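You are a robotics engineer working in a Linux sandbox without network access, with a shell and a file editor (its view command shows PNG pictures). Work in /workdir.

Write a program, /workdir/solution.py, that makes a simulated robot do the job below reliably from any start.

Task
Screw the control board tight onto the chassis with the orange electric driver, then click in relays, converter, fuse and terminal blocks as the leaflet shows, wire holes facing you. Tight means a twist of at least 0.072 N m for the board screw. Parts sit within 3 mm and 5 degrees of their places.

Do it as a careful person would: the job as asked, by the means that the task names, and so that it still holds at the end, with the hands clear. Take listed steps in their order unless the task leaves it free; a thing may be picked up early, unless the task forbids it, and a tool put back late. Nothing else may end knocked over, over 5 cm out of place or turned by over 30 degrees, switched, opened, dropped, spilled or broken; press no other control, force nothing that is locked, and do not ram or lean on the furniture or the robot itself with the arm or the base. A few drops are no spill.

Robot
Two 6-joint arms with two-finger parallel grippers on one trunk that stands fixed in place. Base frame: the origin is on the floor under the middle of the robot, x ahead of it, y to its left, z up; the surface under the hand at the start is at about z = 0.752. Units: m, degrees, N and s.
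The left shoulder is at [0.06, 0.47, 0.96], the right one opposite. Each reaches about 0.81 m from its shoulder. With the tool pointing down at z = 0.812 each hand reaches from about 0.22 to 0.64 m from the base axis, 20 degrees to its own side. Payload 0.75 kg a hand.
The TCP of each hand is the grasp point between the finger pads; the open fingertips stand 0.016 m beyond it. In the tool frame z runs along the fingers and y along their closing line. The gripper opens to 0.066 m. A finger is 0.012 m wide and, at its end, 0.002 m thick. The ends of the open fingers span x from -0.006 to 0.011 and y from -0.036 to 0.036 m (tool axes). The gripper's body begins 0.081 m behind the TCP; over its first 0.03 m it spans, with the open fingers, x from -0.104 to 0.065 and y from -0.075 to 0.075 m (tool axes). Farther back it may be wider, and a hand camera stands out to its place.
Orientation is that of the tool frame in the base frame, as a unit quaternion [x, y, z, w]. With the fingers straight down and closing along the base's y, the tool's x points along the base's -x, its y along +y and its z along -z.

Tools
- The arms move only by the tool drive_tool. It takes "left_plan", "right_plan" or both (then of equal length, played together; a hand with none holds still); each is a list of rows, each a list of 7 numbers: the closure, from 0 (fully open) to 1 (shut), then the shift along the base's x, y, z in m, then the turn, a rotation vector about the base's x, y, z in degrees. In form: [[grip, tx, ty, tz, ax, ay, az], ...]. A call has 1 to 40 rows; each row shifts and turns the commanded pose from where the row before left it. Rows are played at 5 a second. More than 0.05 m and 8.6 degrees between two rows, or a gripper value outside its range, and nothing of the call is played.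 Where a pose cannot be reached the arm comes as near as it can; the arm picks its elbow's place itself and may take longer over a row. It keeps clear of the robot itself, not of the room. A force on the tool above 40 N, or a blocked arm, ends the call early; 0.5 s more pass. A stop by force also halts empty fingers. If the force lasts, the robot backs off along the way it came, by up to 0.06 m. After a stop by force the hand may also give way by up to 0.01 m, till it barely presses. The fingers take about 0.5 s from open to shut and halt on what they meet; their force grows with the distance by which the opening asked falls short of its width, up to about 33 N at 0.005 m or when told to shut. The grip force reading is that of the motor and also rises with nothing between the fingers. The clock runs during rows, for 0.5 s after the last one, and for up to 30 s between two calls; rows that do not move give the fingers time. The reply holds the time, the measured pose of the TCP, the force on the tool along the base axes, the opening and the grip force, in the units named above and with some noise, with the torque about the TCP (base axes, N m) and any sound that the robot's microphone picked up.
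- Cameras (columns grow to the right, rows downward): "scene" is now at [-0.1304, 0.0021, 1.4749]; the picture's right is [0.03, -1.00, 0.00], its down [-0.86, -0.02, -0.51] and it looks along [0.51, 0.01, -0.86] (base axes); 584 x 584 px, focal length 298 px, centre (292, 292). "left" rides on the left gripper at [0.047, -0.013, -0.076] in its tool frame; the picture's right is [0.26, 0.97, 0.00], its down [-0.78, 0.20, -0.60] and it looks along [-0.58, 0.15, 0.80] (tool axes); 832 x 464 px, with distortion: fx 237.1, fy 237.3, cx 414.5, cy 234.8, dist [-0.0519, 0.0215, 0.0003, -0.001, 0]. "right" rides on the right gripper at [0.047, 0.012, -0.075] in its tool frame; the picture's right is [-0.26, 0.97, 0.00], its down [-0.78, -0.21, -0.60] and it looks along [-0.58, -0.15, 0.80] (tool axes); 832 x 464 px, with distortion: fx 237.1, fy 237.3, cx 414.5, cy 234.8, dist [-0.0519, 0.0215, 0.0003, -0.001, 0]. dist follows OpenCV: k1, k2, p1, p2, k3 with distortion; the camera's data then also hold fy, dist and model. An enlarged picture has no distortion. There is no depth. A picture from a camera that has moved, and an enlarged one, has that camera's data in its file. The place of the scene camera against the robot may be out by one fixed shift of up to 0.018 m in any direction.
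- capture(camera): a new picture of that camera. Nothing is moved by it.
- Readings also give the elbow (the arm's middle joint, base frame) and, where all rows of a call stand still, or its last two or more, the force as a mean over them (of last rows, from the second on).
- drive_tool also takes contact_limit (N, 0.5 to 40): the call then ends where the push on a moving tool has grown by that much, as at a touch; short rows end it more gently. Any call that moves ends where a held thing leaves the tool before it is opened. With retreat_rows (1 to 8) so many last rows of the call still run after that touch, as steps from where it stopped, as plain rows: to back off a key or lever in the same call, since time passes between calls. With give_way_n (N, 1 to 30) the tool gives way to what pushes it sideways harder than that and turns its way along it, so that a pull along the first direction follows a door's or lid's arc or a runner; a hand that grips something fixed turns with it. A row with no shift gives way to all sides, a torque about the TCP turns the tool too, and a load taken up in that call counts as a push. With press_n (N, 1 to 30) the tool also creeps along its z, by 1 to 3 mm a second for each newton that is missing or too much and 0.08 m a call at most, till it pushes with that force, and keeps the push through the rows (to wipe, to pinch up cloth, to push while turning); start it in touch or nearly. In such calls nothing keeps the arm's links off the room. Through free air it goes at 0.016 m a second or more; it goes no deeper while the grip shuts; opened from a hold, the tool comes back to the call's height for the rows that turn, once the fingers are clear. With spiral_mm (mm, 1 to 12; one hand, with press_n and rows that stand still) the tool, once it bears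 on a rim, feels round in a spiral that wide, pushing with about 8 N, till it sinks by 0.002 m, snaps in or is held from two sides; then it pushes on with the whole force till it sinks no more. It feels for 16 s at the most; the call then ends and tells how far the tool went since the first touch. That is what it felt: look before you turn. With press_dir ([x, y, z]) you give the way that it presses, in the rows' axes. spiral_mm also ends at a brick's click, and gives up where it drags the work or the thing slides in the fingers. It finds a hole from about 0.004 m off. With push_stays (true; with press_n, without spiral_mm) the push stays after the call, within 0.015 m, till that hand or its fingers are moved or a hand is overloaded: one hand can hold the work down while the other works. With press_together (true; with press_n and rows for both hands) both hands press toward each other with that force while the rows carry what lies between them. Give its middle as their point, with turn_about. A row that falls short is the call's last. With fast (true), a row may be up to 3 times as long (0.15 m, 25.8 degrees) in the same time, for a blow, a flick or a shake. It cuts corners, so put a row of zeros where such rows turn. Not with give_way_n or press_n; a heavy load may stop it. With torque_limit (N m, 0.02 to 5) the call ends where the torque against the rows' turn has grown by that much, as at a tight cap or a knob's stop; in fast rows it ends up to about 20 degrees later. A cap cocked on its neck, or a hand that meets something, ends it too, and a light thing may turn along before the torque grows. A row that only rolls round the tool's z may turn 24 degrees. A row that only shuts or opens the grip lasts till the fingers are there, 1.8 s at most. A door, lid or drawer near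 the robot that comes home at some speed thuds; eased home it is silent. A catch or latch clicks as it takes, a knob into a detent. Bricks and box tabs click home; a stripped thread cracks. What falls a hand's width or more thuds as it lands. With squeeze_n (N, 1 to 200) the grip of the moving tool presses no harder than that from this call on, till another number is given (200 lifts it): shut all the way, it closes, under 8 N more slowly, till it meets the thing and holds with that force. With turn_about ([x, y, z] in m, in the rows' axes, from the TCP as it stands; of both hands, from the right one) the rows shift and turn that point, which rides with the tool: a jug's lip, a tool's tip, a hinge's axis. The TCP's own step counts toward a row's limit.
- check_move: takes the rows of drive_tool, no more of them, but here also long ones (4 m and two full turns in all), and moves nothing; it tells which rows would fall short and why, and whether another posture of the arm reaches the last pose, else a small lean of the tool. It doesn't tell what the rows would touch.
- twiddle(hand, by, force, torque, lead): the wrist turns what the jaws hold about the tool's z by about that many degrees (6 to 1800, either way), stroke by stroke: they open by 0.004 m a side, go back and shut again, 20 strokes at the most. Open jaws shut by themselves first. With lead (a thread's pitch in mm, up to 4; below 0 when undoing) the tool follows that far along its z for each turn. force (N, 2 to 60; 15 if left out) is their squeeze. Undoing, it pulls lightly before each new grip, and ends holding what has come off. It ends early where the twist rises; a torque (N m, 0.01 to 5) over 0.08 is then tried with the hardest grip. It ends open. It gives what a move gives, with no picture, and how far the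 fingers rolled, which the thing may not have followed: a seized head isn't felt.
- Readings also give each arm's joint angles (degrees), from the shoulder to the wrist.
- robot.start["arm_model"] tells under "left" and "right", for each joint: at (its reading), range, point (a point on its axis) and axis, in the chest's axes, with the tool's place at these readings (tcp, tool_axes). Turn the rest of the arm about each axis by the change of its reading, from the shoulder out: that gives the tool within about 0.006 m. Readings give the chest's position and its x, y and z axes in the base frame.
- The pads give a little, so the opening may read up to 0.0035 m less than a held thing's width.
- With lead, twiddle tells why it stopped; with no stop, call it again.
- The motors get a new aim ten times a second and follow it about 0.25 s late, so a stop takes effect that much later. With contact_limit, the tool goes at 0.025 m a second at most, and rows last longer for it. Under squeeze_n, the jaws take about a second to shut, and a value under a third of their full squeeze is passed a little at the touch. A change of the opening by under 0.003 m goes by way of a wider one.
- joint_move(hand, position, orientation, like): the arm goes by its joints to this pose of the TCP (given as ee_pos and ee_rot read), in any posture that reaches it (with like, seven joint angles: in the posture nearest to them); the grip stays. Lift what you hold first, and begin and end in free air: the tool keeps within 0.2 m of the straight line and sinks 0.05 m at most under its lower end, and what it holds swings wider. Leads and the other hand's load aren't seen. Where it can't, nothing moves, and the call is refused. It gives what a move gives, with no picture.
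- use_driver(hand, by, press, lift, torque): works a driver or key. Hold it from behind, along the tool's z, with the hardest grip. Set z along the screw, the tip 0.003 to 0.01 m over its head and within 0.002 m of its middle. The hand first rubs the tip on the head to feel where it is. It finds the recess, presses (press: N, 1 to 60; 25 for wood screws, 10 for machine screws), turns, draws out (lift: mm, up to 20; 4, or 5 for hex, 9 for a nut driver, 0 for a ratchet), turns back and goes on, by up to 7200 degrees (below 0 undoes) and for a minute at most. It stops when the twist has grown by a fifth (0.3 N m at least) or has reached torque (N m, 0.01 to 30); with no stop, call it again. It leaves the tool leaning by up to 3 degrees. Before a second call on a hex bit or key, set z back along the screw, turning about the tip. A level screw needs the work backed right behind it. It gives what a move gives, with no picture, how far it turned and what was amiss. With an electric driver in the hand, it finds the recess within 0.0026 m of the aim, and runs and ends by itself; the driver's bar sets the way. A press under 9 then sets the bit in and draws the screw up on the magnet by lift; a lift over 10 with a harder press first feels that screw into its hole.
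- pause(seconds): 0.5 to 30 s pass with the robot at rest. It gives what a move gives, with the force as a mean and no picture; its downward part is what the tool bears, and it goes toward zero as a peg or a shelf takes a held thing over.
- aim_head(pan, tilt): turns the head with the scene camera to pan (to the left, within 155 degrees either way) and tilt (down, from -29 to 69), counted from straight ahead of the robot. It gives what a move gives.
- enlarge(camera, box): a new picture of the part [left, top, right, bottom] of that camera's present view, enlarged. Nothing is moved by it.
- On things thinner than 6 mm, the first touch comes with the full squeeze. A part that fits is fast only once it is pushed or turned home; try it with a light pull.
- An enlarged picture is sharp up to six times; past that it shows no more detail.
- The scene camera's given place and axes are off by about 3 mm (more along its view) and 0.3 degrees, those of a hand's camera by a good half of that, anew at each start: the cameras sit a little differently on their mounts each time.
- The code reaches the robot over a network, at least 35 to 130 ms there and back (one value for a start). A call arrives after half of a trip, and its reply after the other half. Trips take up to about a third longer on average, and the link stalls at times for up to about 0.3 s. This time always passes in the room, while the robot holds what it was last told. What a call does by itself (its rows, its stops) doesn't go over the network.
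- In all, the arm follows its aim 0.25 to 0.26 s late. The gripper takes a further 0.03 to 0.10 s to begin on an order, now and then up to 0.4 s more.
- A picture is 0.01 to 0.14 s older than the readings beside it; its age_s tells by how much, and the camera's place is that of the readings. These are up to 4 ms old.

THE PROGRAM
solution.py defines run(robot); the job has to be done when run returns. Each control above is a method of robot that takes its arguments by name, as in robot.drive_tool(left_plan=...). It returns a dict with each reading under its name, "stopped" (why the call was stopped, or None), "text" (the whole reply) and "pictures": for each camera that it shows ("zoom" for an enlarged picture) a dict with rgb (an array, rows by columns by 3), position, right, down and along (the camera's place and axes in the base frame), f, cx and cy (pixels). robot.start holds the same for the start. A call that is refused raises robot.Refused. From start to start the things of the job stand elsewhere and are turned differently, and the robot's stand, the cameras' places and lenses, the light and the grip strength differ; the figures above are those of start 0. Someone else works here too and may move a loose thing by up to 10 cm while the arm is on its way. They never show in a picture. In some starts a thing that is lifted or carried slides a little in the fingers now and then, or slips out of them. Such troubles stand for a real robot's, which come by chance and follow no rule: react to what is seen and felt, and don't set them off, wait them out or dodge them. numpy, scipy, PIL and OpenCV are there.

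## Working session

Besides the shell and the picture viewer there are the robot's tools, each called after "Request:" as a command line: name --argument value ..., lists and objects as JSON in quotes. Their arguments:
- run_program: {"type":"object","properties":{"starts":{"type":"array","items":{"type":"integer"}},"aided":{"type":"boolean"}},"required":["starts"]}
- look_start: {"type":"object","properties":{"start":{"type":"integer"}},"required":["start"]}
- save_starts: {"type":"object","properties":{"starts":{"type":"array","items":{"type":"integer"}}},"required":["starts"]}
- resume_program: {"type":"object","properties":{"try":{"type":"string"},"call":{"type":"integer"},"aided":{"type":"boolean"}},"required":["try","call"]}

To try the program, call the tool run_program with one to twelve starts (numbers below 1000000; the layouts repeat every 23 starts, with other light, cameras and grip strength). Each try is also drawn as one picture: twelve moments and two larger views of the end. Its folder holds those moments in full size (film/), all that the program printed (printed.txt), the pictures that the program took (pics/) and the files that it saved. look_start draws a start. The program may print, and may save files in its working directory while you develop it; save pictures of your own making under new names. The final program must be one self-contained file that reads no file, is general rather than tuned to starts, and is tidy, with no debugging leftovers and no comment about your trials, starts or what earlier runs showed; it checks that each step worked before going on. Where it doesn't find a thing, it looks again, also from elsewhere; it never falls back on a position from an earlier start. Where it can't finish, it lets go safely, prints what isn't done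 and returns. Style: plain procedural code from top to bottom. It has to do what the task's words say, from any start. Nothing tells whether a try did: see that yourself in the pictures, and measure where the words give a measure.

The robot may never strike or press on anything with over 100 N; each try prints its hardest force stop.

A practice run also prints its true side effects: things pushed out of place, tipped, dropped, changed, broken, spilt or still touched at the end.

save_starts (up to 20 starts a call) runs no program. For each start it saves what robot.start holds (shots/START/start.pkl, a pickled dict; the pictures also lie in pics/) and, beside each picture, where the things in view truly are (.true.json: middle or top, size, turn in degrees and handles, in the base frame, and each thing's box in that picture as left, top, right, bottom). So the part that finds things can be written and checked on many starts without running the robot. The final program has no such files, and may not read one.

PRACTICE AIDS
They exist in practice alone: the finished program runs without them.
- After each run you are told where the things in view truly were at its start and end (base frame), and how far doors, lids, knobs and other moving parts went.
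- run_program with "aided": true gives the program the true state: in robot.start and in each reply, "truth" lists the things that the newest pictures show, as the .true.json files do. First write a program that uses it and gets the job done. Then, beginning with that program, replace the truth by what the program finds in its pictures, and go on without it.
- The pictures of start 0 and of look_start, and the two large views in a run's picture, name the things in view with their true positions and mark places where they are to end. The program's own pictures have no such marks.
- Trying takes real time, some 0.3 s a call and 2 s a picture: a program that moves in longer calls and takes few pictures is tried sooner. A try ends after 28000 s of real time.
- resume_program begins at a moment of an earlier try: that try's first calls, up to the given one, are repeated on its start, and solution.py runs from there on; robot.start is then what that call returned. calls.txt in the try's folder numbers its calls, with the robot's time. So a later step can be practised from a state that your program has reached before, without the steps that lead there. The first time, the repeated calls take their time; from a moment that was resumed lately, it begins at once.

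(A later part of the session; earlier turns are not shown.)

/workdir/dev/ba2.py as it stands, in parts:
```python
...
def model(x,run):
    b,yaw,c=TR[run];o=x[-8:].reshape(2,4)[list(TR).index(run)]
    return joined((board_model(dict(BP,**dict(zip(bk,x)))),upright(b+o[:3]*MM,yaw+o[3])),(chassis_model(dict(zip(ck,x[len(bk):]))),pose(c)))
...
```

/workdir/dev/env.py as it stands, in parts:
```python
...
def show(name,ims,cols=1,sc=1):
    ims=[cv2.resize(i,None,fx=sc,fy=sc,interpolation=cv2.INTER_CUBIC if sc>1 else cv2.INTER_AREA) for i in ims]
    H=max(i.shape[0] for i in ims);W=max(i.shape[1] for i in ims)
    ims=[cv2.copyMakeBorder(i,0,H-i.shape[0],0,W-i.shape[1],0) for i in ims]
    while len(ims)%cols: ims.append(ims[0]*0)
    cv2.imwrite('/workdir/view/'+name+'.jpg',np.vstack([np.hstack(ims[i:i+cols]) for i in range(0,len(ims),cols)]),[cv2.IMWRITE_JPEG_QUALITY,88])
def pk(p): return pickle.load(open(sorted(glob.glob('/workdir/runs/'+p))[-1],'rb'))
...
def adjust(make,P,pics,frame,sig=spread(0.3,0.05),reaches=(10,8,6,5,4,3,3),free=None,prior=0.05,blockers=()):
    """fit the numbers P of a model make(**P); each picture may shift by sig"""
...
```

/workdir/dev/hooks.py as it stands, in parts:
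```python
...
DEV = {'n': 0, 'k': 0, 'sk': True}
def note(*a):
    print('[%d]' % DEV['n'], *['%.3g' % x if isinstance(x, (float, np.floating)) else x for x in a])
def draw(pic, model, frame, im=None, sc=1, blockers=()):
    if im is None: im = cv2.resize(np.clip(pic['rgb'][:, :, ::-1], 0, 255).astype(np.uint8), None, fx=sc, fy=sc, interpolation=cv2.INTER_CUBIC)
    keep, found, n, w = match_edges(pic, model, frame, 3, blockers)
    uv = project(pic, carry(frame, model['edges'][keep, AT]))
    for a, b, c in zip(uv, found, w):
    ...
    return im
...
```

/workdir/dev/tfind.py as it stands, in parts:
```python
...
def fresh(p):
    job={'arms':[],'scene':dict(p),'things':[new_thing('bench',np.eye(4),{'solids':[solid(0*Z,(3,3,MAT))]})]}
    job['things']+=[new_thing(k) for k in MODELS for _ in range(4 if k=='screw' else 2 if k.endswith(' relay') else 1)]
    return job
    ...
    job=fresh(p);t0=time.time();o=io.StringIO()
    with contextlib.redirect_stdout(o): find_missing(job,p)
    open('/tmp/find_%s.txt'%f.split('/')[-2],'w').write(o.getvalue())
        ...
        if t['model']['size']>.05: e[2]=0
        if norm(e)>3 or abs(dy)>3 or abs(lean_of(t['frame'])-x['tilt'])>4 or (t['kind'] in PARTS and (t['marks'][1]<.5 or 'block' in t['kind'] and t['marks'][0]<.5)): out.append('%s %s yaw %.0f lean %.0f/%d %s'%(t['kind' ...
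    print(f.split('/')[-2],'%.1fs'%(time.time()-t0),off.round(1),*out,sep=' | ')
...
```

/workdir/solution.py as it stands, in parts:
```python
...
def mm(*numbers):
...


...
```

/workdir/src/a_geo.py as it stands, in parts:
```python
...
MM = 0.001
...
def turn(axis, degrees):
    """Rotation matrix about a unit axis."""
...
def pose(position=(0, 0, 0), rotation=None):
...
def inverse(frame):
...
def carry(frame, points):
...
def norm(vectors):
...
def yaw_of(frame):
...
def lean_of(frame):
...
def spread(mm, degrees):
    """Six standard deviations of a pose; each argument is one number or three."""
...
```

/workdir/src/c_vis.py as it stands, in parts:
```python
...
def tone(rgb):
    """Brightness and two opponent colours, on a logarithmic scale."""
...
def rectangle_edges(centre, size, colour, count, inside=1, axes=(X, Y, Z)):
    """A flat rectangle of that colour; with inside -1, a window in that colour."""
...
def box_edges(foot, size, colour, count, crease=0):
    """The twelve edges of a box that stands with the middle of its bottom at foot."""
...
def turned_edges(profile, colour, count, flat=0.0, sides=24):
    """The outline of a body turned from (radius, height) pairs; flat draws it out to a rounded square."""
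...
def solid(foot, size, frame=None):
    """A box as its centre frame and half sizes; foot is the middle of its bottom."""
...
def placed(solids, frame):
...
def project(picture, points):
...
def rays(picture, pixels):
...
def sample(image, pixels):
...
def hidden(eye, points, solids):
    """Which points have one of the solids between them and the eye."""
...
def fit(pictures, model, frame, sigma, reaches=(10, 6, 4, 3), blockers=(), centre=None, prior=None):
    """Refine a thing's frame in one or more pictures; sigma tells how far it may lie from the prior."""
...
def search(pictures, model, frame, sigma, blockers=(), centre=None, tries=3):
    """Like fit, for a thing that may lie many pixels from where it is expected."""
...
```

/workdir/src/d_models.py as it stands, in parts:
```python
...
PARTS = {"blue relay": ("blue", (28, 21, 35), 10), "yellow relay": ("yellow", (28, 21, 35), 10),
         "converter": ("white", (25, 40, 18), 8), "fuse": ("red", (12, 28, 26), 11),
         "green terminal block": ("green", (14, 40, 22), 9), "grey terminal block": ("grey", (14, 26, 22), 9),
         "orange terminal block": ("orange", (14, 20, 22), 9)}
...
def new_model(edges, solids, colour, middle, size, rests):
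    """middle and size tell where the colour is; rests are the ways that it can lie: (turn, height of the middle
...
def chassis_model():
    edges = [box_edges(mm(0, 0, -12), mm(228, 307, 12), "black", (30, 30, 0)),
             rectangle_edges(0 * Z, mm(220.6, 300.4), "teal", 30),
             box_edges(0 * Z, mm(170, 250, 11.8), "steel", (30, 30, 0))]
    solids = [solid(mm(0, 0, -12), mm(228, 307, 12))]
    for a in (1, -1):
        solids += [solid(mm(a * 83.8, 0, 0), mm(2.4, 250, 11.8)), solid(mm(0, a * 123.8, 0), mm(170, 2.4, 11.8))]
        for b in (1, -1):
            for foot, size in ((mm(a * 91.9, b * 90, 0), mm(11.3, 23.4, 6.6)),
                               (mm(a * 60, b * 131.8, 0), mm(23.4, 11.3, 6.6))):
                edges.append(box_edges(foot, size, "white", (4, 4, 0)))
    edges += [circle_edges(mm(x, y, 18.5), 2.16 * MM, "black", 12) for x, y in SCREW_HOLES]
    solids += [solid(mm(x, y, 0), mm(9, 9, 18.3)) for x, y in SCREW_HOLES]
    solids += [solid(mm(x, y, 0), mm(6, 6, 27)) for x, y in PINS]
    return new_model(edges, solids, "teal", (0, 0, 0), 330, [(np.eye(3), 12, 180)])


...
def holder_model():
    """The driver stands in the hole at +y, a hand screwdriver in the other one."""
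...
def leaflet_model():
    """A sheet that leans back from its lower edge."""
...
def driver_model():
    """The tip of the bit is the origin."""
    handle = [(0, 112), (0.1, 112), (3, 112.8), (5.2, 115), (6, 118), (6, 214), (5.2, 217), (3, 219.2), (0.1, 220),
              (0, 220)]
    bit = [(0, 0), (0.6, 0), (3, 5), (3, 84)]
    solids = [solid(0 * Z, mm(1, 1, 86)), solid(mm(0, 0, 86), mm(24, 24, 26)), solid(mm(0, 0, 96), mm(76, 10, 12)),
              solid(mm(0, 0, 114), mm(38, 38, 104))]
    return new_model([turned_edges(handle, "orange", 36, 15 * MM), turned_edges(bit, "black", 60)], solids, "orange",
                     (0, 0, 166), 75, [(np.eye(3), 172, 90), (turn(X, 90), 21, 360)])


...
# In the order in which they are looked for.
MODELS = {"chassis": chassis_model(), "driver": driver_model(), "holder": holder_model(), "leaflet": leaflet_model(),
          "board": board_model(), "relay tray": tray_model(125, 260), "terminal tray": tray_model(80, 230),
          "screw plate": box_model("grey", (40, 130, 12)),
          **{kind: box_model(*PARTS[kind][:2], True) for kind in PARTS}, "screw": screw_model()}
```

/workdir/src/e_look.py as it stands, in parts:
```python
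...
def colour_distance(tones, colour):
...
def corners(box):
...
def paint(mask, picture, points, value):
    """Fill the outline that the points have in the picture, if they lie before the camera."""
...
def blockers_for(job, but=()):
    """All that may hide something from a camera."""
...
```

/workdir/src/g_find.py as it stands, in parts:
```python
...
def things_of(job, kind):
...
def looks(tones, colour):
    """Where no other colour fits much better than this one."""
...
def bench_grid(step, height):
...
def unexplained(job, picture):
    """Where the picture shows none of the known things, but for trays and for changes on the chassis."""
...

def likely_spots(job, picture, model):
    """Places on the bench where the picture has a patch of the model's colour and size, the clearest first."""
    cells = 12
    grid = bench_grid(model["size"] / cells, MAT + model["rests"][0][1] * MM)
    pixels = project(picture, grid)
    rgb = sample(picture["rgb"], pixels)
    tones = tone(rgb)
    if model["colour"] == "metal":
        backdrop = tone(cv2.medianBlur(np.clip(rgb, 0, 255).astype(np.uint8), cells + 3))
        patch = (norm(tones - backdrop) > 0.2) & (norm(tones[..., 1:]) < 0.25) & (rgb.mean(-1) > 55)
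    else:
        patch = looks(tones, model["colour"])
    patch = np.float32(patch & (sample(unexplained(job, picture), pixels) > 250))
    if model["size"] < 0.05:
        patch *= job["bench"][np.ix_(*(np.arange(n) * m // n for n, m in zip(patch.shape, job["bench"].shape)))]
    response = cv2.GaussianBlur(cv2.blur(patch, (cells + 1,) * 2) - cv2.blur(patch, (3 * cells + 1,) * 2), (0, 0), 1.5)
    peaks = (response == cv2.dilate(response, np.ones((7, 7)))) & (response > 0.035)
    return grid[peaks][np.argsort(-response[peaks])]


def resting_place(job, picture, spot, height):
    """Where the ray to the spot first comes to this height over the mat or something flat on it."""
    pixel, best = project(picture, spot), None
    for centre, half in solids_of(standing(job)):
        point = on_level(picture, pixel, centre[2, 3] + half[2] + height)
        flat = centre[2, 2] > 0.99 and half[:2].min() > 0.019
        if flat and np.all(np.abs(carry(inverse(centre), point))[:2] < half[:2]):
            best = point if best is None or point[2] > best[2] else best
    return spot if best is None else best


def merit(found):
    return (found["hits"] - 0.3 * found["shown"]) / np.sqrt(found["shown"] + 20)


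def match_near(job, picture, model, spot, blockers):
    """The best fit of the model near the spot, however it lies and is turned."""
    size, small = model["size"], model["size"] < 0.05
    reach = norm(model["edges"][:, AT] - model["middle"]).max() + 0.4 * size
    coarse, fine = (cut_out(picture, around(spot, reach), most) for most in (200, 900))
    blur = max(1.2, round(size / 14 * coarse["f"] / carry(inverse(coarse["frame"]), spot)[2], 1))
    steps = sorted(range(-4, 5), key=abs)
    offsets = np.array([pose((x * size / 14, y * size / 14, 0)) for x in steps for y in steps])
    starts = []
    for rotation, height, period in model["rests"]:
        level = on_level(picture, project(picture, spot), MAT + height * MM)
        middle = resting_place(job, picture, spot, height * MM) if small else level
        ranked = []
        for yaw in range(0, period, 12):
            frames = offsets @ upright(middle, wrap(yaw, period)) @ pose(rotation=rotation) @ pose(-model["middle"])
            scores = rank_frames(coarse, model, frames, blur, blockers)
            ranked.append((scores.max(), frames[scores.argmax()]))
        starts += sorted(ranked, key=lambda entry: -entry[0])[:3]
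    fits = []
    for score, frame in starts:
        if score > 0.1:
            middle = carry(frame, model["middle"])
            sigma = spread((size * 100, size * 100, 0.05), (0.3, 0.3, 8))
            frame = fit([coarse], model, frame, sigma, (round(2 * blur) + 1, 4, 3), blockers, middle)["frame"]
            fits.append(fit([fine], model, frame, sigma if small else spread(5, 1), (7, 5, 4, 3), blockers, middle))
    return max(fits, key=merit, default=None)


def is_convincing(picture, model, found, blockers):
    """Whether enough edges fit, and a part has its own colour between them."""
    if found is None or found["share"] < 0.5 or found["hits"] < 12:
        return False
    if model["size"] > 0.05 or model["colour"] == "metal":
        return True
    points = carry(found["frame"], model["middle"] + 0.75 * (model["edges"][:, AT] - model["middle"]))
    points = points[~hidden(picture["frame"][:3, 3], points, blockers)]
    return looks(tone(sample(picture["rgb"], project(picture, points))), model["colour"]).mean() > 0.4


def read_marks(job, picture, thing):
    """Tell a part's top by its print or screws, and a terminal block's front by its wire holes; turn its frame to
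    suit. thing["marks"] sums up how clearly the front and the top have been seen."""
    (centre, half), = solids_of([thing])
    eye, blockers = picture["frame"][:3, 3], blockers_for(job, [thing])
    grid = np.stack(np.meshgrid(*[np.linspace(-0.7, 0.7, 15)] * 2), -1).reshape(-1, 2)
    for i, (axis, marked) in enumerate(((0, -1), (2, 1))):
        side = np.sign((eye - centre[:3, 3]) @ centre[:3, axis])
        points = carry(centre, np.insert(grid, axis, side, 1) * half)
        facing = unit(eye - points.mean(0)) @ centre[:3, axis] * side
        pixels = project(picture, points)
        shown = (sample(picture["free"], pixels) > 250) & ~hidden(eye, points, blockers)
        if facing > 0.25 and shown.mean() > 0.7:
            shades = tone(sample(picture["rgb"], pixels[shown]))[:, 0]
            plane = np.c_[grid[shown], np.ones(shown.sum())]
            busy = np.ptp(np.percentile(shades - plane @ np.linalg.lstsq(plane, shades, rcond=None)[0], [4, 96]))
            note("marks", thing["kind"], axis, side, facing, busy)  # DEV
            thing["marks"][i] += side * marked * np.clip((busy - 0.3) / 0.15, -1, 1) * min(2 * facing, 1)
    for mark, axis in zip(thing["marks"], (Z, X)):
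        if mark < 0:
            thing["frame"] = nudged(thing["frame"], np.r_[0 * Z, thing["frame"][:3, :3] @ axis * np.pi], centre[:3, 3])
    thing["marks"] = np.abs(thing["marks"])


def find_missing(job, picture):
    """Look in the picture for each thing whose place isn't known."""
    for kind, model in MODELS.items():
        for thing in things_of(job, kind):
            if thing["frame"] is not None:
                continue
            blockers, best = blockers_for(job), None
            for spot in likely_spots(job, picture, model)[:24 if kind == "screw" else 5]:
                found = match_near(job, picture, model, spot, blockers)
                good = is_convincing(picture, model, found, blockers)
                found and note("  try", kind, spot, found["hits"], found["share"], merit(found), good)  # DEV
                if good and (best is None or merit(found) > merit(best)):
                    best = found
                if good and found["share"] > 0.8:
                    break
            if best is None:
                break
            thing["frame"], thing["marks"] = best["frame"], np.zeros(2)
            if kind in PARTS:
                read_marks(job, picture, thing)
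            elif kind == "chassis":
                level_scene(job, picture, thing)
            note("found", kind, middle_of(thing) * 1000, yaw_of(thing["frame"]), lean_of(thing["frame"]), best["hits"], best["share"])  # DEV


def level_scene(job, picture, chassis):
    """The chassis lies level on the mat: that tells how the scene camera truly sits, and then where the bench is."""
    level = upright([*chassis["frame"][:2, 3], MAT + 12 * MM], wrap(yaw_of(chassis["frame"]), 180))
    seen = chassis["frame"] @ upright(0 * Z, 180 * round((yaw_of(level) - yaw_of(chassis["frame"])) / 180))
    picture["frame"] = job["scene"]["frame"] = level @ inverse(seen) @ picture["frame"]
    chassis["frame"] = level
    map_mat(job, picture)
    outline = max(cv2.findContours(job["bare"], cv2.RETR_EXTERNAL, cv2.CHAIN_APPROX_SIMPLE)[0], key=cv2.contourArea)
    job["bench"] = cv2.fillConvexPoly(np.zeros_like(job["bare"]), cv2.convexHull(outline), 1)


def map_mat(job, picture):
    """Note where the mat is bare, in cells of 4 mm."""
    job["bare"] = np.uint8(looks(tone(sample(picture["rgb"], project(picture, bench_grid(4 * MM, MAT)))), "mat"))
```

View /workdir/view/a.jpg

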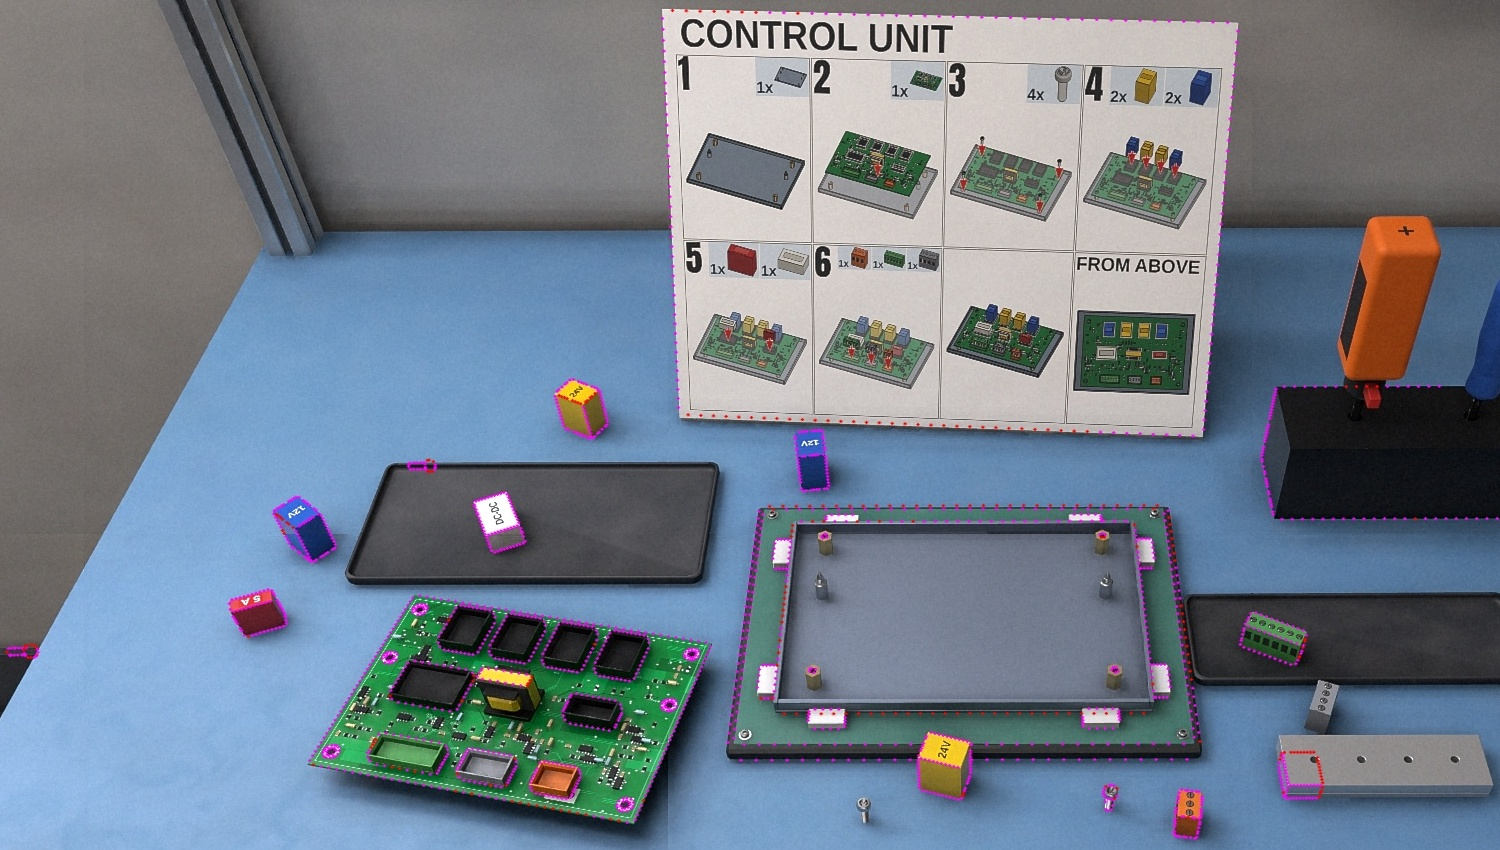

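```bash
cd /workdir; python3 - <<'E'
s=open('src/g_find.py').read()
a=s.index('def likely_spots');b=s.index('def resting_place')
s=s[:a]+'''def patches(rgb, colour, size):
    """Where a picture has this colour; bare metal is told by standing out at this size (pixels)."""
    if colour != "metal":
        return looks(tone(rgb), colour)
    backdrop = cv2.medianBlur(np.clip(rgb[..., 0], 0, 255).astype(np.uint8), min(int(size * 0.7), 60) * 2 + 3)
    return (rgb[..., 0] > 1.15 * backdrop + 9) & (norm(tone(rgb)[..., 1:]) < 0.28)


def likely_spots(job, picture, model):
    """Places on the bench where the picture has a patch of the model's colour and size, the clearest first."""
    cells = 12
    grid = bench_grid(model["size"] / cells, MAT + model["rests"][0][1] * MM)
    pixels = project(picture, grid)
    bench = sample(job["bench"], (grid[..., 1::-1] - grid[0, 0, 1::-1]) / (4 * MM))
    patch = patches(sample(picture["rgb"], pixels), model["colour"], cells)
    patch = np.float32(patch & (sample(unexplained(job, picture), pixels) > 250)) * bench
    near, far = (cv2.GaussianBlur(patch, (0, 0), cells * k, borderType=cv2.BORDER_CONSTANT) for k in (0.36, 1))
    response = near - far * (model["size"] < 0.05)
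    peaks = (response == cv2.dilate(response, np.ones((7, 7)))) & (response > 0.025)
    return grid[peaks][np.argsort(-response[peaks])]


'''+s[b:]
a=s.index('def merit');b=s.index('def match_near')
s=s[:a]+'''def filling(picture, model, frame, blockers):
    """How much more of a small thing's outline is filled with its colour than of a band round it."""
    pixel_size = carry(inverse(picture["frame"]), frame[:3, 3])[2] / picture["f"]
    if "patches" not in picture:
        picture["patches"] = patches(picture["rgb"], model["colour"], model["size"] / pixel_size)
    inside, band = np.zeros((2, *picture["free"].shape), np.uint8)
    for box in placed(model["solids"], frame):
        paint(inside, picture, corners(box), 1)
        paint(band, picture, corners((box[0], box[1] + 5 * MM)), 1)
    for box in placed(model["solids"], frame):
        paint(band, picture, corners((box[0], box[1] + 1.5 * MM)), 0)
    shares = []
    for mask in (inside, band):
        rows, columns = np.nonzero(mask & picture["free"])
        some = np.c_[columns, rows][::len(rows) // 300 + 1]
        eye = picture["frame"][:3, 3]
        some = some[~hidden(eye, eye + rays(picture, some) * (norm(frame[:3, 3] - eye) - model["size"]), blockers)]
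        shares.append(picture["patches"][some[:, 1], some[:, 0]].sum() / max(len(some), 1))
    return shares[0] - 2 * shares[1]


'''+s[b:]
s=s.replace('''            fits.append(fit([fine], model, frame, sigma if small else spread(5, 1), (7, 5, 4, 3), blockers, middle))
    return max(fits, key=merit, default=None)
''','''            found = fit([fine], model, frame, sigma if small else spread(5, 1), (7, 5, 4, 3), blockers, middle)
            found["merit"] = found["hits"] / (found["shown"] + 6)
            found["merit"] += filling(fine, model, found["frame"], blockers) if small else 0.3
            fits.append(found)
    return max(fits, key=lambda found: found["merit"], default={"merit": 0})
''')
a=s.index('def is_convincing');b=s.index('def read_marks')
s=s[:a]+s[b:]
a=s.index('            blockers, best = blockers_for(job), None');b=s.index('            thing["frame"], thing["marks"] = best')
s=s[:a]+'''            blockers, best = blockers_for(job), {"merit": 0}
            for spot in likely_spots(job, picture, model)[:12 if kind == "screw" else 5]:
                found = match_near(job, picture, model, spot, blockers)
                note("  try", kind, spot, found.get("hits"), found.get("share"), found["merit"])  # DEV
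                best = max(best, found, key=lambda entry: entry["merit"])
                if best["merit"] > 1.3:
                    break
            if best["merit"] < 0.8:
                break
'''+s[b:]
s=s.replace('''the scene camera truly sits, and then where the bench is."""''','''the scene camera truly sits."""''')
a=s.index('    map_mat(job, picture)\n')
s=s[:a]+'''

def map_mat(job, picture):
    """Note where the mat is bare and how far it reaches, in cells of 4 mm."""
    tones = tone(sample(picture["rgb"], project(picture, bench_grid(4 * MM, MAT))))
    job["bare"] = np.uint8(colour_distance(tones, "mat") < 0.17)
    wide = cv2.morphologyEx(job["bare"], cv2.MORPH_OPEN, np.ones((13, 13)))
    job["bench"] = cv2.fillConvexPoly(np.zeros_like(wide), cv2.convexHull(cv2.findNonZero(wide)), 1)
'''
open('src/g_find.py','w').write(s)
s=open('dev/tfind.py').read()
s=s.replace("find_missing(job,p)","map_mat(job,p);find_missing(job,p)")
open('dev/tfind.py','w').write(s)
E
python3 dev/tfind.py runs/010_start{1,2,6,11}/pano.pkl & python3 dev/tfind.py runs/010_start{12,17,23,44}/pano.pkl; wait
```

```text
010_start12 | 8.2s | [16.8  3.2 -0. ] | MISSING chassis | driver [-4.7 -2.5  0. ] yaw -4 lean 0/0 [0. 0.] | board [-9.3  0.1  0. ] yaw 0 lean 0/0 [0. 0.] | blue relay [1.2 5.3 0.5] yaw 1 lean 0/0 [0.87 1.  ] | blue relay [0.9 3.5 0.5] yaw -0 lean 0/0 [0.99 1.  ] | converter [-5.  4. -0.] yaw 0 lean 0/0 [1. 1.] | green terminal block [ 0.  -3.2 -0. ] yaw 1 lean 0/0 [0.98 1.  ] | grey terminal block [-3.2 -6.   0. ] yaw 1 lean 0/0 [1. 1.] | orange terminal block [-3.3 -4.6 -0. ] yaw 1 lean 0/0 [1. 1.] | screw [ 86.5 211.  -10.3] yaw 0 lean 82/0 [0. 0.] | screw [231.4 271.4  -6.3] yaw 0 lean 82/0 [0. 0.] | screw [  4.7 -11.1  -7.3] yaw 0 lean 82/0 [0. 0.] | screw [ 51.1 164.3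 -10.3] yaw 0 lean 82/0 [0. 0.]
010_start17 | 8.6s | [ 7.  -2.5 -0. ] | MISSING chassis | terminal tray [-1.8 -2.9  0. ] yaw -0 lean 0/0 [0. 0.] | green terminal block [-0.7 -3.4 -0. ] yaw 0 lean 0/0 [1. 1.] | grey terminal block [-0.3 -1.1 -0. ] yaw -0 lean 0/0 [0.45 1.  ] | orange terminal block [-2.1 -3.  -0. ] yaw 0 lean 0/0 [0.74 1.  ] | screw [ 46.3 379.1  -6.3] yaw 0 lean 82/0 [0. 0.] | screw [ 46.  194.7  -6.3] yaw 0 lean 82/0 [0. 0.] | screw [ 10.3 147.4  -6.3] yaw 0 lean 82/0 [0. 0.] | screw [101.   27.5   4. ] yaw 0 lean 0/0 [0. 0.]
010_start23 | 9.3s | [ 0.5 -0.3 -0. ] | MISSING chassis | MISSING grey terminal block | driver [-4.2 -1.1  0. ] yaw -3 lean 1/0 [0. 0.] | board [-3.2 -0.8  0. ] yaw -0 lean 0/0 [0. 0.] | yellow relay [0.  3.  0.5] yaw -1 lean 0/0 [1. 1.] | green terminal block [-1.  -2.8 -0. ] yaw 0 lean 0/0 [0.55 1.  ] | screw [ 48.5 167.3  -6.3] yaw 0 lean 82/0 [0. 0.] | screw [222.4 209.9  -6.3] yaw 0 lean 82/0 [0. 0.] | screw [-1.5 -2.8 -0. ] yaw 0 lean 0/0 [0. 0.] | screw [49.  44.9 -6.3] yaw 0 lean 82/0 [0. 0.]
010_start44 | 9.1s | [ 0.3 -5.3 -0. ] | driver [-3.2 -1.9  0. ] yaw -5 lean 1/0 [0. 0.] | blue relay [ 3.  -2.   0.5] yaw -0 lean 0/0 [0. 1.] | yellow relay [4.6 0.2 0.5] yaw 0 lean 0/0 [0. 1.] | converter [ 4.6  0.6 -1.7] yaw -1 lean 0/0 [1. 1.] | green terminal block [ 0.2 -2.6 -0. ] yaw -0 lean 0/0 [0. 1.] | grey terminal block [-3.1  1.1 -0. ] yaw 0 lean 0/0 [0.85 1.  ] | orange terminal block [-3.6 -0.1 -0. ] yaw 180 lean 0/0 [0. 1.] | screw [-10.7   2.2  12. ] yaw 0 lean 0/0 [0. 0.] | screw [-4.3  1.1  0. ] yaw 0 lean 0/0 [0. 0.]
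010_start1 | 7.9s | [ 6.9 -1.9 -0. ] | grey terminal block [-0.   0.7 -0. ] yaw 0 lean 0/0 [0. 1.] | orange terminal block [-0.9 -0.  -0. ] yaw 180 lean 0/0 [0. 1.]
010_start2 | 9.4s | [ 1.7 -3.4 -0. ] | MISSING chassis | driver [ 1.3 -3.9  0. ] yaw -0 lean 1/0 [0. 0.] | blue relay [ 1.7 -2.4  0.5] yaw -0 lean 0/0 [0.89 1.  ] | yellow relay [1.1 0.  0.5] yaw 3 lean 0/0 [0.74 1.  ] | green terminal block [-0.4 -6.5  0. ] yaw -180 lean 0/0 [0. 1.] | orange terminal block [ 0.  -3.6 -0. ] yaw 0 lean 0/0 [0. 1.] | screw [-37.5 261.3  -6.3] yaw 0 lean 82/0 [0. 0.] | screw [-36.6  79.8  -6.3] yaw 0 lean 82/0 [0. 0.] | screw [-71.7  31.9  -6.3] yaw 0 lean 82/0 [0. 0.] | screw [116.6 251.4  -6.3] yaw 0 lean 82/0 [0. 0.]
010_start6 | 10.1s | [ 1.  -4.2 -0. ] | MISSING driver | screw [ 3.5 -4.5 -6.3] yaw 0 lean 82/0 [0. 0.]
010_start11 | 9.1s | [ 8.9  8.3 -0. ] | MISSING chassis | MISSING grey terminal block | driver [-3.2 -8.   0. ] yaw -2 lean 1/0 [0. 0.] | board [-4.6 -4.3  0. ] yaw 0 lean 0/0 [0. 0.] | terminal tray [-5.9 -7.3  0. ] yaw -0 lean 0/0 [0. 0.] | blue relay [5.8 0.6 0.5] yaw -1 lean 0/0 [1. 1.] | blue relay [4.4 2.1 0.2] yaw -0 lean 0/0 [1. 1.] | yellow relay [3.3 1.9 0.2] yaw 0 lean 0/0 [0.78 1.  ] | yellow relay [3.3 0.2 0.2] yaw -0 lean 0/0 [0.51 1.  ] | converter [ 1.5 -5.2 -0. ] yaw 0 lean 0/0 [0.97 1.  ] | fuse [ 4.7  0.  -0. ] yaw 0 lean 0/0 [0.33 1.  ] | green terminal block [-1.4 -9.4 -0. ] yaw -0 lean 0/0 [1. 1.] | orange terminal block [ 0.  -7.7 -0. ] yaw -0 lean 0/0 [0. 1.] | screw [-9.2  7.3 -6.3] yaw 0 lean 82/13 [0. 0.] | screw [-35.4 172.1  -6.3] yaw 0 lean 82/0 [0. 0.] | screw [-45.1 -41.   -6.3] yaw 0 lean 82/13 [0. 0.] | screw [369.6 690.8  -6.3] yaw 0 lean 82/0 [0. 0.]
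```

```bash
cd /workdir; grep -h "try chassis\|try driver" /tmp/find_010_start{1,2,6,11,12,23}.txt | cut -c5-100; grep -h "try grey\|try screw\|found screw" /tmp/find_010_start{6,44}.txt | cut -c5-100 | head -40;  grep -h "try grey" /tmp/find_010_start{11,23}.txt
```

```text
  try chassis [0.5  0.08 0.75] 332 0.781 1.07
  try chassis [ 0.83 -0.11  0.75] 46 0.106 0.404
  try driver [ 0.73 -0.31  0.91] 117 0.718 0.992
  try driver [0.56 0.23 0.91] 16 0.132 0.426
  try driver [ 0.98 -0.15  0.91] 19 0.25 0.532
  try driver [ 0.88 -0.15  0.91] 22 0.234 0.52
  try driver [ 0.64 -0.12  0.91] 49 0.312 0.601
  try chassis [0.34 0.28 0.75] 71 0.203 0.499
  try chassis [ 0.69 -0.08  0.75] 54 0.131 0.429
  try chassis [0.91 0.44 0.75] None None 0
  try driver [ 0.61 -0.2   0.91] 108 0.635 0.914
  try driver [ 0.88 -0.17  0.91] 23 0.25 0.535
  try driver [ 0.78 -0.17  0.91] 23 0.209 0.498
  try driver [ 0.26 -0.09  0.91] 32 0.206 0.499
  try driver [0.27 0.3  0.91] 31 0.181 0.475
  try chassis [0.5  0.06 0.75] 361 0.832 1.12
  try chassis [ 0.89 -0.19  0.75] 37 0.0871 0.386
  try driver [ 0.73 -0.37  0.91] 67 0.409 0.694
  try driver [0.36 0.19 0.91] 43 0.254 0.546
  try driver [ 0.94 -0.18  0.91] 17 0.187 0.475
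  try driver [0.5  0.18 0.91] 40 0.234 0.526
  try driver [ 0.71 -0.16  0.91] 34 0.264 0.552
  try chassis [0.39 0.28 0.75] 54 0.119 0.417
  try chassis [ 0.78 -0.05  0.75] 36 0.0831 0.382
  try driver [ 0.68 -0.2   0.91] 121 0.756 1.03
  try driver [ 0.93 -0.11  0.91] 21 0.239 0.523
  try driver [ 0.83 -0.11  0.91] 24 0.222 0.511
  try driver [ 0.46 -0.08  0.91] 25 0.185 0.477
  try driver [0.44 0.41 0.91] 30 0.222 0.513
  try chassis [0.34 0.08 0.75] 63 0.172 0.469
  try driver [ 0.63 -0.47  0.91] 124 0.725 1
  try driver [ 0.94 -0.28  0.91] 15 0.174 0.463
  try driver [ 0.28 -0.26  0.91] 15 0.0888 0.386
  try driver [ 0.44 -0.01  0.91] 38 0.264 0.553
  try driver [ 0.85 -0.28  0.91] 19 0.188 0.478
  try chassis [0.39 0.08 0.75] 146 0.331 0.627
  try chassis [0.91 0.36 0.75] 27 0.0682 0.367
  try driver [ 0.61 -0.37  0.91] 120 0.706 0.982
  try driver [ 0.44 -0.15  0.91] 29 0.195 0.487
  try driver [0.36 0.4  0.91] 20 0.132 0.427
  try driver [ 0.83 -0.17  0.91] 24 0.233 0.52
  try driver [ 0.92 -0.17  0.91] 23 0.25 0.535
  try screw plate [0.62 0.27 0.75] 10 0.244 0.513
  try screw plate [0.62 0.21 0.75] 12 0.267 0.535
  try screw plate [ 0.41 -0.33  0.75] 87 1 1.24
  try screw plate [ 0.96 -0.7   0.75] 23 0.287 0.567
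  try screw plate [ 0.76 -0.7   0.75] 25 0.298 0.578
found screw plate [ 404.68 -323.67  748.66] 0.477 1.31 87 1
  try grey terminal block [0.67 0.37 0.75] 18 0.333 0.133
  try grey terminal block [ 0.54 -0.56  0.75] 56 0.903 1.71
  try screw [ 0.4  -0.14  0.75] 20 0.8 1.26
  try screw [ 0.4  -0.22  0.75] 18 0.783 1.07
  try screw [ 0.36 -0.51  0.75] 19 0.679 1.03
  try screw [ 0.36 -0.2   0.75] 22 0.957 1.21
  try screw [ 0.48 -0.26  0.75] 13 0.722 0.69
  try screw [ 0.86 -0.39  0.75] 10 0.5 0.489
  try screw [ 0.88 -0.4   0.75] 8 0.444 0.465
  try screw [0.57 0.22 0.75] 14 0.636 0.488
  try screw [ 0.95 -0.42  0.75] 11 0.733 0.587
  try screw [ 0.91 -0.41  0.75] 7 0.35 0.419
  try screw [0.57 0.29 0.75] 15 0.625 0.546
  try screw [0.57 0.38 0.75] 14 0.636 0.486
found screw [ 395.06 -134.58  752.  ] -0.834 0.033 20 0.8
  try screw [ 0.4  -0.22  0.75] 18 0.783 1.07
  try screw [ 0.36 -0.51  0.75] 19 0.679 1.03
  try screw [ 0.36 -0.2   0.75] 22 0.957 1.21
  try screw [ 0.48 -0.26  0.75] 13 0.722 0.69
  try screw [ 0.86 -0.39  0.75] 10 0.5 0.489
  try screw [ 0.88 -0.4   0.75] 8 0.444 0.465
  try screw [0.57 0.22 0.75] 14 0.636 0.488
  try screw [ 0.95 -0.42  0.75] 11 0.733 0.587
  try screw [ 0.91 -0.41  0.75] 7 0.35 0.419
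  try screw [0.57 0.29 0.75] 15 0.625 0.546
  try screw [0.57 0.38 0.75] 14 0.636 0.486
  try screw [ 0.83 -0.38  0.75] 14 0.737 0.589
found screw [ 360.31 -199.46  752.  ] 0.116 0.0339 22 0.957
  try screw [ 0.4  -0.22  0.75] 18 0.783 1.07
  try screw [ 0.36 -0.51  0.75] 19 0.679 1.03
  try screw [ 0.48 -0.26  0.75] 13 0.722 0.69
  try screw [ 0.86 -0.39  0.75] 10 0.5 0.489
  try screw [ 0.88 -0.4   0.75] 8 0.444 0.465
  try screw [0.57 0.22 0.75] 14 0.636 0.488
[0]   try grey terminal block [0.96 0.72 0.75] 20 0.488 0.727
[0]   try grey terminal block [0.62 0.57 0.75] 17 0.405 0.467
[0]   try grey terminal block [ 0.96 -0.51  0.75] 24 0.545 0.686
[0]   try grey terminal block [0.54 0.58 0.75] 14 0.292 0.121
[0]   try grey terminal block [ 0.43 -0.01  0.75] 17 0.34 0.215
[0]   try grey terminal block [ 0.9  -0.66  0.75] 22 0.489 0.68
[0]   try grey terminal block [ 0.37 -0.16  0.75] 23 0.418 0.392
[0]   try grey terminal block [ 0.45 -0.16  0.75] 13 0.241 0.174
[0]   try grey terminal block [0.5  0.05 0.75] 25 0.463 0.552
[0]   try grey terminal block [0.92 0.26 0.75] None None 0
```

```bash
cd /workdir; python3 - <<'E'
s=open('src/d_models.py').read()
s=s.replace('"teal", (0, 0, 0), 330','"steel", (0, 0, 0), 220').replace('"driver": driver_model(), "holder": holder_model(), "leaflet": leaflet_model(),','"holder": holder_model(), "driver": driver_model(), "leaflet": leaflet_model(),')
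open('src/d_models.py','w').write(s)
s=open('src/g_find.py').read()
a=s.index('def find_missing');b=s.index('def level_scene')
s=s[:a]+'''def find_kind(job, picture, kind, most):
    """The frames of up to so many things of this kind that the picture shows and that aren't known yet."""
    model, blockers, fits, frames = MODELS[kind], blockers_for(job), [], []
    for spot in likely_spots(job, picture, model)[:16 if kind == "screw" else 7]:
        fits.append(match_near(job, picture, model, spot, blockers))
        note("  try", kind, spot, fits[-1].get("hits"), fits[-1].get("share"), fits[-1]["merit"])  # DEV
        if sum(found["merit"] > 1.3 for found in fits) >= most:
            break
    taken = [point for other, point in job["phantoms"] if other == kind]
    for found in sorted(fits, key=lambda found: -found["merit"]):
        if found["merit"] > 0.85 and len(frames) < most:
            middle = carry(found["frame"], model["middle"])
            if all(norm(middle - point) > 0.5 * model["size"] for point in taken):
                frames.append(found["frame"])
                taken.append(middle)
                note("found", kind, middle * 1000, yaw_of(found["frame"]), lean_of(found["frame"]), found["hits"], found["share"], found["merit"])  # DEV
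    return frames


def find_missing(job, picture):
    """Look in the picture for each thing whose place isn't known."""
    for kind in MODELS:
        missing = [thing for thing in things_of(job, kind) if thing["frame"] is None]
        for thing, frame in zip(missing, find_kind(job, picture, kind, len(missing)) if missing else ()):
            thing["frame"], thing["marks"] = frame, np.zeros(2)
            if kind in PARTS:
                read_marks(job, picture, thing)
            elif kind == "chassis":
                level_scene(job, picture, thing)


'''+s[b:]
s=s.replace("if small else 0.3","if small else 0.35")
open('src/g_find.py','w').write(s)
s=open('dev/tfind.py').read()
s=s.replace("'arms':[],","'arms':[],'phantoms':[],").replace("norm(e)>3","norm(e)>4")
open('dev/tfind.py','w').write(s)
E
python3 dev/tfind.py runs/010_start{1,2,6,11}/pano.pkl & python3 dev/tfind.py runs/010_start{12,17,23,44}/pano.pkl; wait; for k in chassis holder driver leaflet board "relay tray" "terminal tray" "screw plate" "blue" yellow converter fuse green grey orange "screw \["; do echo $k $(grep -h "found $k" /tmp/find_*.txt | awk '{print $NF}' | sort -n | head -5) "| rejected" $(grep -h "try $k" /tmp/find_*.txt | awk '$NF<=0.85{print $NF}' | sort -rn | head -4); done
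```

```text
010_start12 | 7.8s | [ 7.8  3.2 -0. ]
010_start17 | 7.8s | [ 4.5 -3.8 -0. ] | MISSING screw | terminal tray [179.4 651.2   0. ] yaw -6 lean 0/0 [0. 0.] | grey terminal block [-0.3  0.  -0. ] yaw -0 lean 0/0 [0.48 1.  ] | screw [110.1  25.5  -6.3] yaw 0 lean 82/0 [0. 0.] | screw [-0.2 -2.1 -6.3] yaw 0 lean 82/0 [0. 0.]
010_start23 | 6.4s | [-3.1 -1.7  0. ] | grey terminal block [-0.3 -0.5  0. ] yaw -0 lean 0/0 [0. 1.] | screw [  12.2 -121.2    0. ] yaw 0 lean 0/0 [0. 0.]
010_start44 | 6.0s | [ 0.3 -5.6 -0. ] | yellow relay [4.3 0.4 0.5] yaw 0 lean 0/0 [0. 1.] | green terminal block [-0.  -2.1 -0. ] yaw -0 lean 0/0 [0. 1.] | orange terminal block [-3.2 -0.  -0. ] yaw 180 lean 0/0 [0. 1.]
010_start1 | 7.2s | [ 8.  -1.6 -0. ] | MISSING screw | converter [ 3.8  2.2 -3.2] yaw 1 lean 0/0 [0. 1.] | grey terminal block [-0.3  0.1 -0. ] yaw 0 lean 0/0 [0. 1.] | orange terminal block [-1.3 -0.5 -0. ] yaw 180 lean 0/0 [0. 1.]
010_start2 | 7.9s | [-1.  -5.6  0. ] | yellow relay [-0.1  0.9  0.5] yaw 4 lean 0/0 [0.7 1. ] | green terminal block [-1.6 -0.7 -0. ] yaw -179 lean 0/0 [0. 1.] | orange terminal block [-1.  -0.5 -0. ] yaw 1 lean 0/0 [0. 1.] | screw [100.6  45.5   3. ] yaw 0 lean 0/81 [0. 0.]
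010_start6 | 6.7s | [ 1.4 -4.1 -0. ] | MISSING driver | blue relay [ 5.1  2.8 -3.5] yaw -0 lean 0/0 [1. 1.] | blue relay [ 5.6  2.4 -3.5] yaw -0 lean 0/0 [1. 1.] | yellow relay [ 5.7  1.7 -3.5] yaw 1 lean 0/0 [1. 1.] | fuse [ 5.7  1.2 -4. ] yaw -0 lean 0/0 [0.83 1.  ] | green terminal block [-3.2  2.1  3.6] yaw 0 lean 0/0 [0.61 1.  ] | orange terminal block [-2.9  1.1  3.6] yaw 0 lean 0/0 [1. 1.]
010_start11 | 7.0s | [1.9 1.3 0. ] | MISSING grey terminal block | blue relay [-2.7 -2.3  4.6] yaw -1 lean 0/0 [1. 1.] | yellow relay [-3.1 -1.1  4.6] yaw -0 lean 0/0 [0.51 1.  ] | yellow relay [-3.4 -1.1  4.6] yaw 0 lean 0/0 [0.77 1.  ] | orange terminal block [ 0.   0.3 -0. ] yaw -1 lean 0/0 [0. 1.] | screw [ 384.2 -504.6   -6.3] yaw 0 lean 82/13 [0. 0.]
chassis 1.12 1.12 1.12 1.13 1.14 | rejected 0.502 0.469 0.468 0.459
holder 1.22 1.25 1.26 1.26 1.28 | rejected 0.762 0.698 0.689 0.688
driver 0.885 1.17 1.24 1.25 1.27 | rejected 0.831 0.632 0.626 0.613
leaflet 1.28 1.3 1.31 1.31 1.31 | rejected
board 1.16 1.17 1.17 1.18 1.2 | rejected
relay tray 0.993 1.18 1.18 1.2 1.23 | rejected 0.85 0.843 0.83 0.819
terminal tray 1.07 1.09 1.2 1.2 1.22 | rejected 0.819 0.813 0.812 0.789
screw plate 1.12 1.22 1.23 1.24 1.25 | rejected 0.84 0.79 0.746 0.67
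blue 1.55 1.67 1.72 1.75 1.77 | rejected
yellow 1.45 1.49 1.53 1.58 1.62 | rejected
converter 1.29 1.29 1.33 1.35 1.45 | rejected 0.296 0.261 0.222 0.192
fuse 1.31 1.37 1.48 1.54 1.6 | rejected
green 1.61 1.62 1.64 1.65 1.66 | rejected
grey 1.38 1.54 1.62 1.62 1.68 | rejected 0.807 0.733 0.726 0.483
orange 1.54 1.56 1.57 1.59 1.6 | rejected
screw \[ 0.886 0.902 0.908 0.967 1 | rejected 0.841 0.837 0.836 0.809
```

```bash
cd /workdir; python3 - <<'E'
exec(open('dev/env.py').read())
P=pk('012*/closeups.pkl');g=np.array([95/85,1,168/180],np.float32)
for p in P: p['rgb']=p['rgb']*g
F=pose([0.5755,-0.338,0.746]);pics=[P[i] for i in (4,5,6,8)]
def mk(z=165,h=80,w=28,y=21.3):
    M=driver_model();e=[M['edges']]+[rectangle_edges(mm(0,s*y,z),mm(w,h),'black',14,axes=(X,Z,s*Y)) for s in (1,-1)]
    return dict(M,edges=np.vstack(e))
F=search(pics,MODELS['driver'],F,spread(1.5,1.5))['frame']
Q,T=adjust(mk,dict(z=165,h=80,w=28,y=21.3),pics,F,reaches=(16,12,10,8,6,4,3,3))
ims=[draw(p,mk(**Q),t) for p,t in zip(pics,T)]
show('a',[i[:464] for i in ims],2,.7)
E
```

```text
{'z': 163.54, 'h': 75.75, 'w': 26.81, 'y': 21.11} [0.62 0.72 0.67 0.7 ]
```

View /workdir/view/a.jpg

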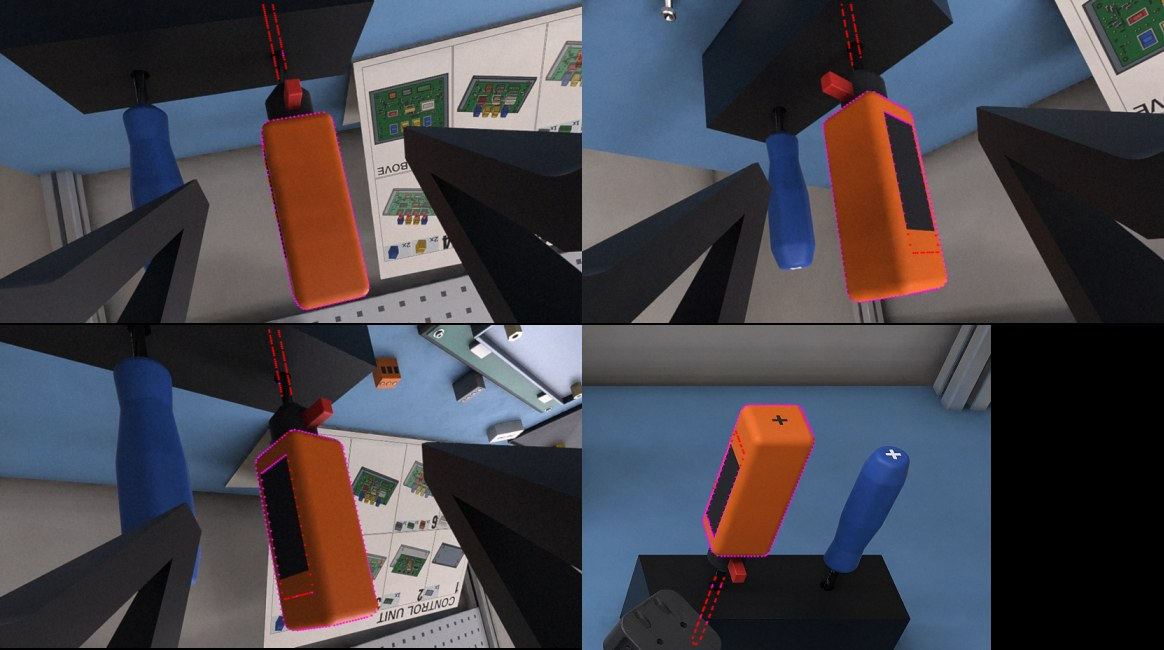

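```bash
cd /workdir; python3 - <<'E'
exec(open('dev/env.py').read())
P=pk('012*/closeups.pkl');g=np.array([95/85,1,168/180],np.float32)
for p in P: p['rgb']=p['rgb']*g
F=pose([0.5755,-0.338,0.746]);pics=[P[i] for i in (4,5,6,8)]
def mk(z=158,h=64.5,w=27,y=21.1,bx=-24,bl=20,bw=9,bz=97,bh=9):
    M=driver_model();M['solids'][2]=solid(mm(0,0,99),mm(50,4,4));e=[M['edges'],box_edges(mm(bx,0,bz),mm(bl,bw,bh),'red',5)]+[rectangle_edges(mm(0,s*y,z),mm(w,h),'black',14,axes=(X,Z,s*Y)) for s in (1,-1)]
    return dict(M,edges=np.vstack(e))
F=search(pics,MODELS['driver'],F,spread(1.5,1.5))['frame']
Q,T=adjust(mk,dict(z=158,h=64.5,w=27,y=21.1,bx=-24,bl=20,bw=9,bz=97,bh=9),pics,F,reaches=(12,10,8,6,4,3,3))
s=open('src/d_models.py').read()
s=s.replace('''    return new_model([turned_edges(handle, "orange", 36, 15 * MM), turned_edges(bit, "black", 60)], solids, "orange",
                     (0, 0, 166), 75, [(np.eye(3), 172, 90), (turn(X, 90), 21, 360)])''','''    edges = [turned_edges(handle, "orange", 36, 15 * MM), turned_edges(bit, "black", 60),
             box_edges(mm(%.1f, 0, %.1f), mm(%.1f, %.1f, %.1f), "red", 4),
             *(rectangle_edges(way * 21.1 * MM + Z * 0.158, mm(27, 64.5), "black", 10, axes=(X, Z, way)) for way in (Y, -Y))]
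    return new_model(edges, solids, "orange", (0, 0, 166), 75,
                     [(np.eye(3), 172, 360), (turn(X, 90), 21, 360), (turn(X, -90), 21, 360)])'''%(Q['bx'],Q['bz'],Q['bl'],Q['bw'],Q['bh']))
s=s.replace("solid(mm(0, 0, 96), mm(76, 10, 12))","solid(mm(-5, 0, %.1f), mm(%.1f, %.1f, %.1f))"%(Q['bz'],2*(-5-Q['bx']+Q['bl']/2),Q['bw'],Q['bh']))
open('src/d_models.py','w').write(s)
s=open('src/g_find.py').read()
s=s.replace('''            found = fit([fine], model, frame, sigma if small else spread(5, 1), (7, 5, 4, 3), blockers, middle)
''','''            sigma = spread(5, 1.5) if model["colour"] in ("steel", "board", "orange") and not small else sigma
            found = fit([fine], model, frame, sigma, (7, 5, 4, 3), blockers, middle)
''')
open('src/g_find.py','w').write(s)
E
python3 dev/tfind.py runs/010_start{1,2,6,11}/pano.pkl & python3 dev/tfind.py runs/010_start{12,17,23,44}/pano.pkl; wait; python3 - <<'E'
import cv2,numpy as np
a=cv2.imread('/workdir/view/find_010_start11.jpg')[400:1000,250:1900];b=cv2.imread('/workdir/view/find_010_start17.jpg');print(b.shape);b=b[400:1000,b.shape[1]//2-900:b.shape[1]//2+750]
cv2.imwrite('/workdir/view/a.jpg',np.vstack([a,b]))
E
```

```text
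{'z': 157.81, 'h': 64.23, 'w': 26.7, 'y': 21.14, 'bx': -22.0, 'bl': 17.12, 'bw': 7.73, 'bz': 98.04, 'bh': 8.35} [0.67 0.82 0.78 0.78]
010_start12 | 6.0s | [ 8.  3. -0.] | screw [ 6.3 -5.1 -6.2] yaw 0 lean 82/0 [0. 0.]
010_start17 | 5.7s | [ 4.3 -3.9 -0. ] | terminal tray [179.6 651.3   0. ] yaw -6 lean 0/0 [0. 0.] | grey terminal block [-0.2  0.1 -0. ] yaw -0 lean 0/0 [0.48 1.  ] | screw [110.2  25.6  -6.3] yaw 0 lean 82/0 [0. 0.] | screw [-0.1 -2.  -6.3] yaw 0 lean 82/0 [0. 0.] | screw [ -31.5 -148.3   -6.3] yaw 0 lean 82/0 [0. 0.]
010_start23 | 5.6s | [-3.2 -1.6 -0. ] | grey terminal block [-0.3 -0.7  0. ] yaw -0 lean 0/0 [0. 1.] | screw [ 445.4 -347.3   -6.3] yaw 0 lean 82/0 [0. 0.]
010_start44 | 5.7s | [ 0.6 -5.6 -0. ] | green terminal block [-0.4 -2.1 -0. ] yaw -0 lean 0/0 [0. 1.] | orange terminal block [-3.6 -0.  -0. ] yaw 180 lean 0/0 [0. 1.] | screw [-4.1  1.   0. ] yaw 0 lean 0/0 [0. 0.]
010_start1 | 5.8s | [ 8.1 -1.6 -0. ] | MISSING driver | MISSING screw | terminal tray [140.9 572.1   0. ] yaw 0 lean 0/0 [0. 0.] | green terminal block [ 3.3 -1.7 -4. ] yaw 0 lean 0/0 [1. 1.] | grey terminal block [-0.4  0.1 -0. ] yaw 0 lean 0/0 [0. 1.] | orange terminal block [-1.4 -0.5 -0. ] yaw 180 lean 0/0 [0. 1.]
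010_start2 | 5.9s | [-1.  -5.7  0. ] | yellow relay [-0.   0.9  0.5] yaw 4 lean 0/0 [0.7 1. ] | green terminal block [-1.5 -0.6 -0. ] yaw -179 lean 0/0 [0. 1.] | orange terminal block [-1.  -0.4 -0. ] yaw 1 lean 0/0 [0. 1.] | screw [100.6  45.5   3. ] yaw 0 lean 0/81 [0. 0.] | screw [ 2.9 -4.4 -3.3] yaw 0 lean 82/81 [0. 0.]
010_start6 | 5.5s | [ 1.4 -4.2 -0. ]
010_start11 | 6.3s | [2.4 2.2 0. ] | MISSING grey terminal block | MISSING screw | orange terminal block [-0.4 -0.6 -0. ] yaw -1 lean 0/0 [0. 1.]
(1168, 2920, 3)
```

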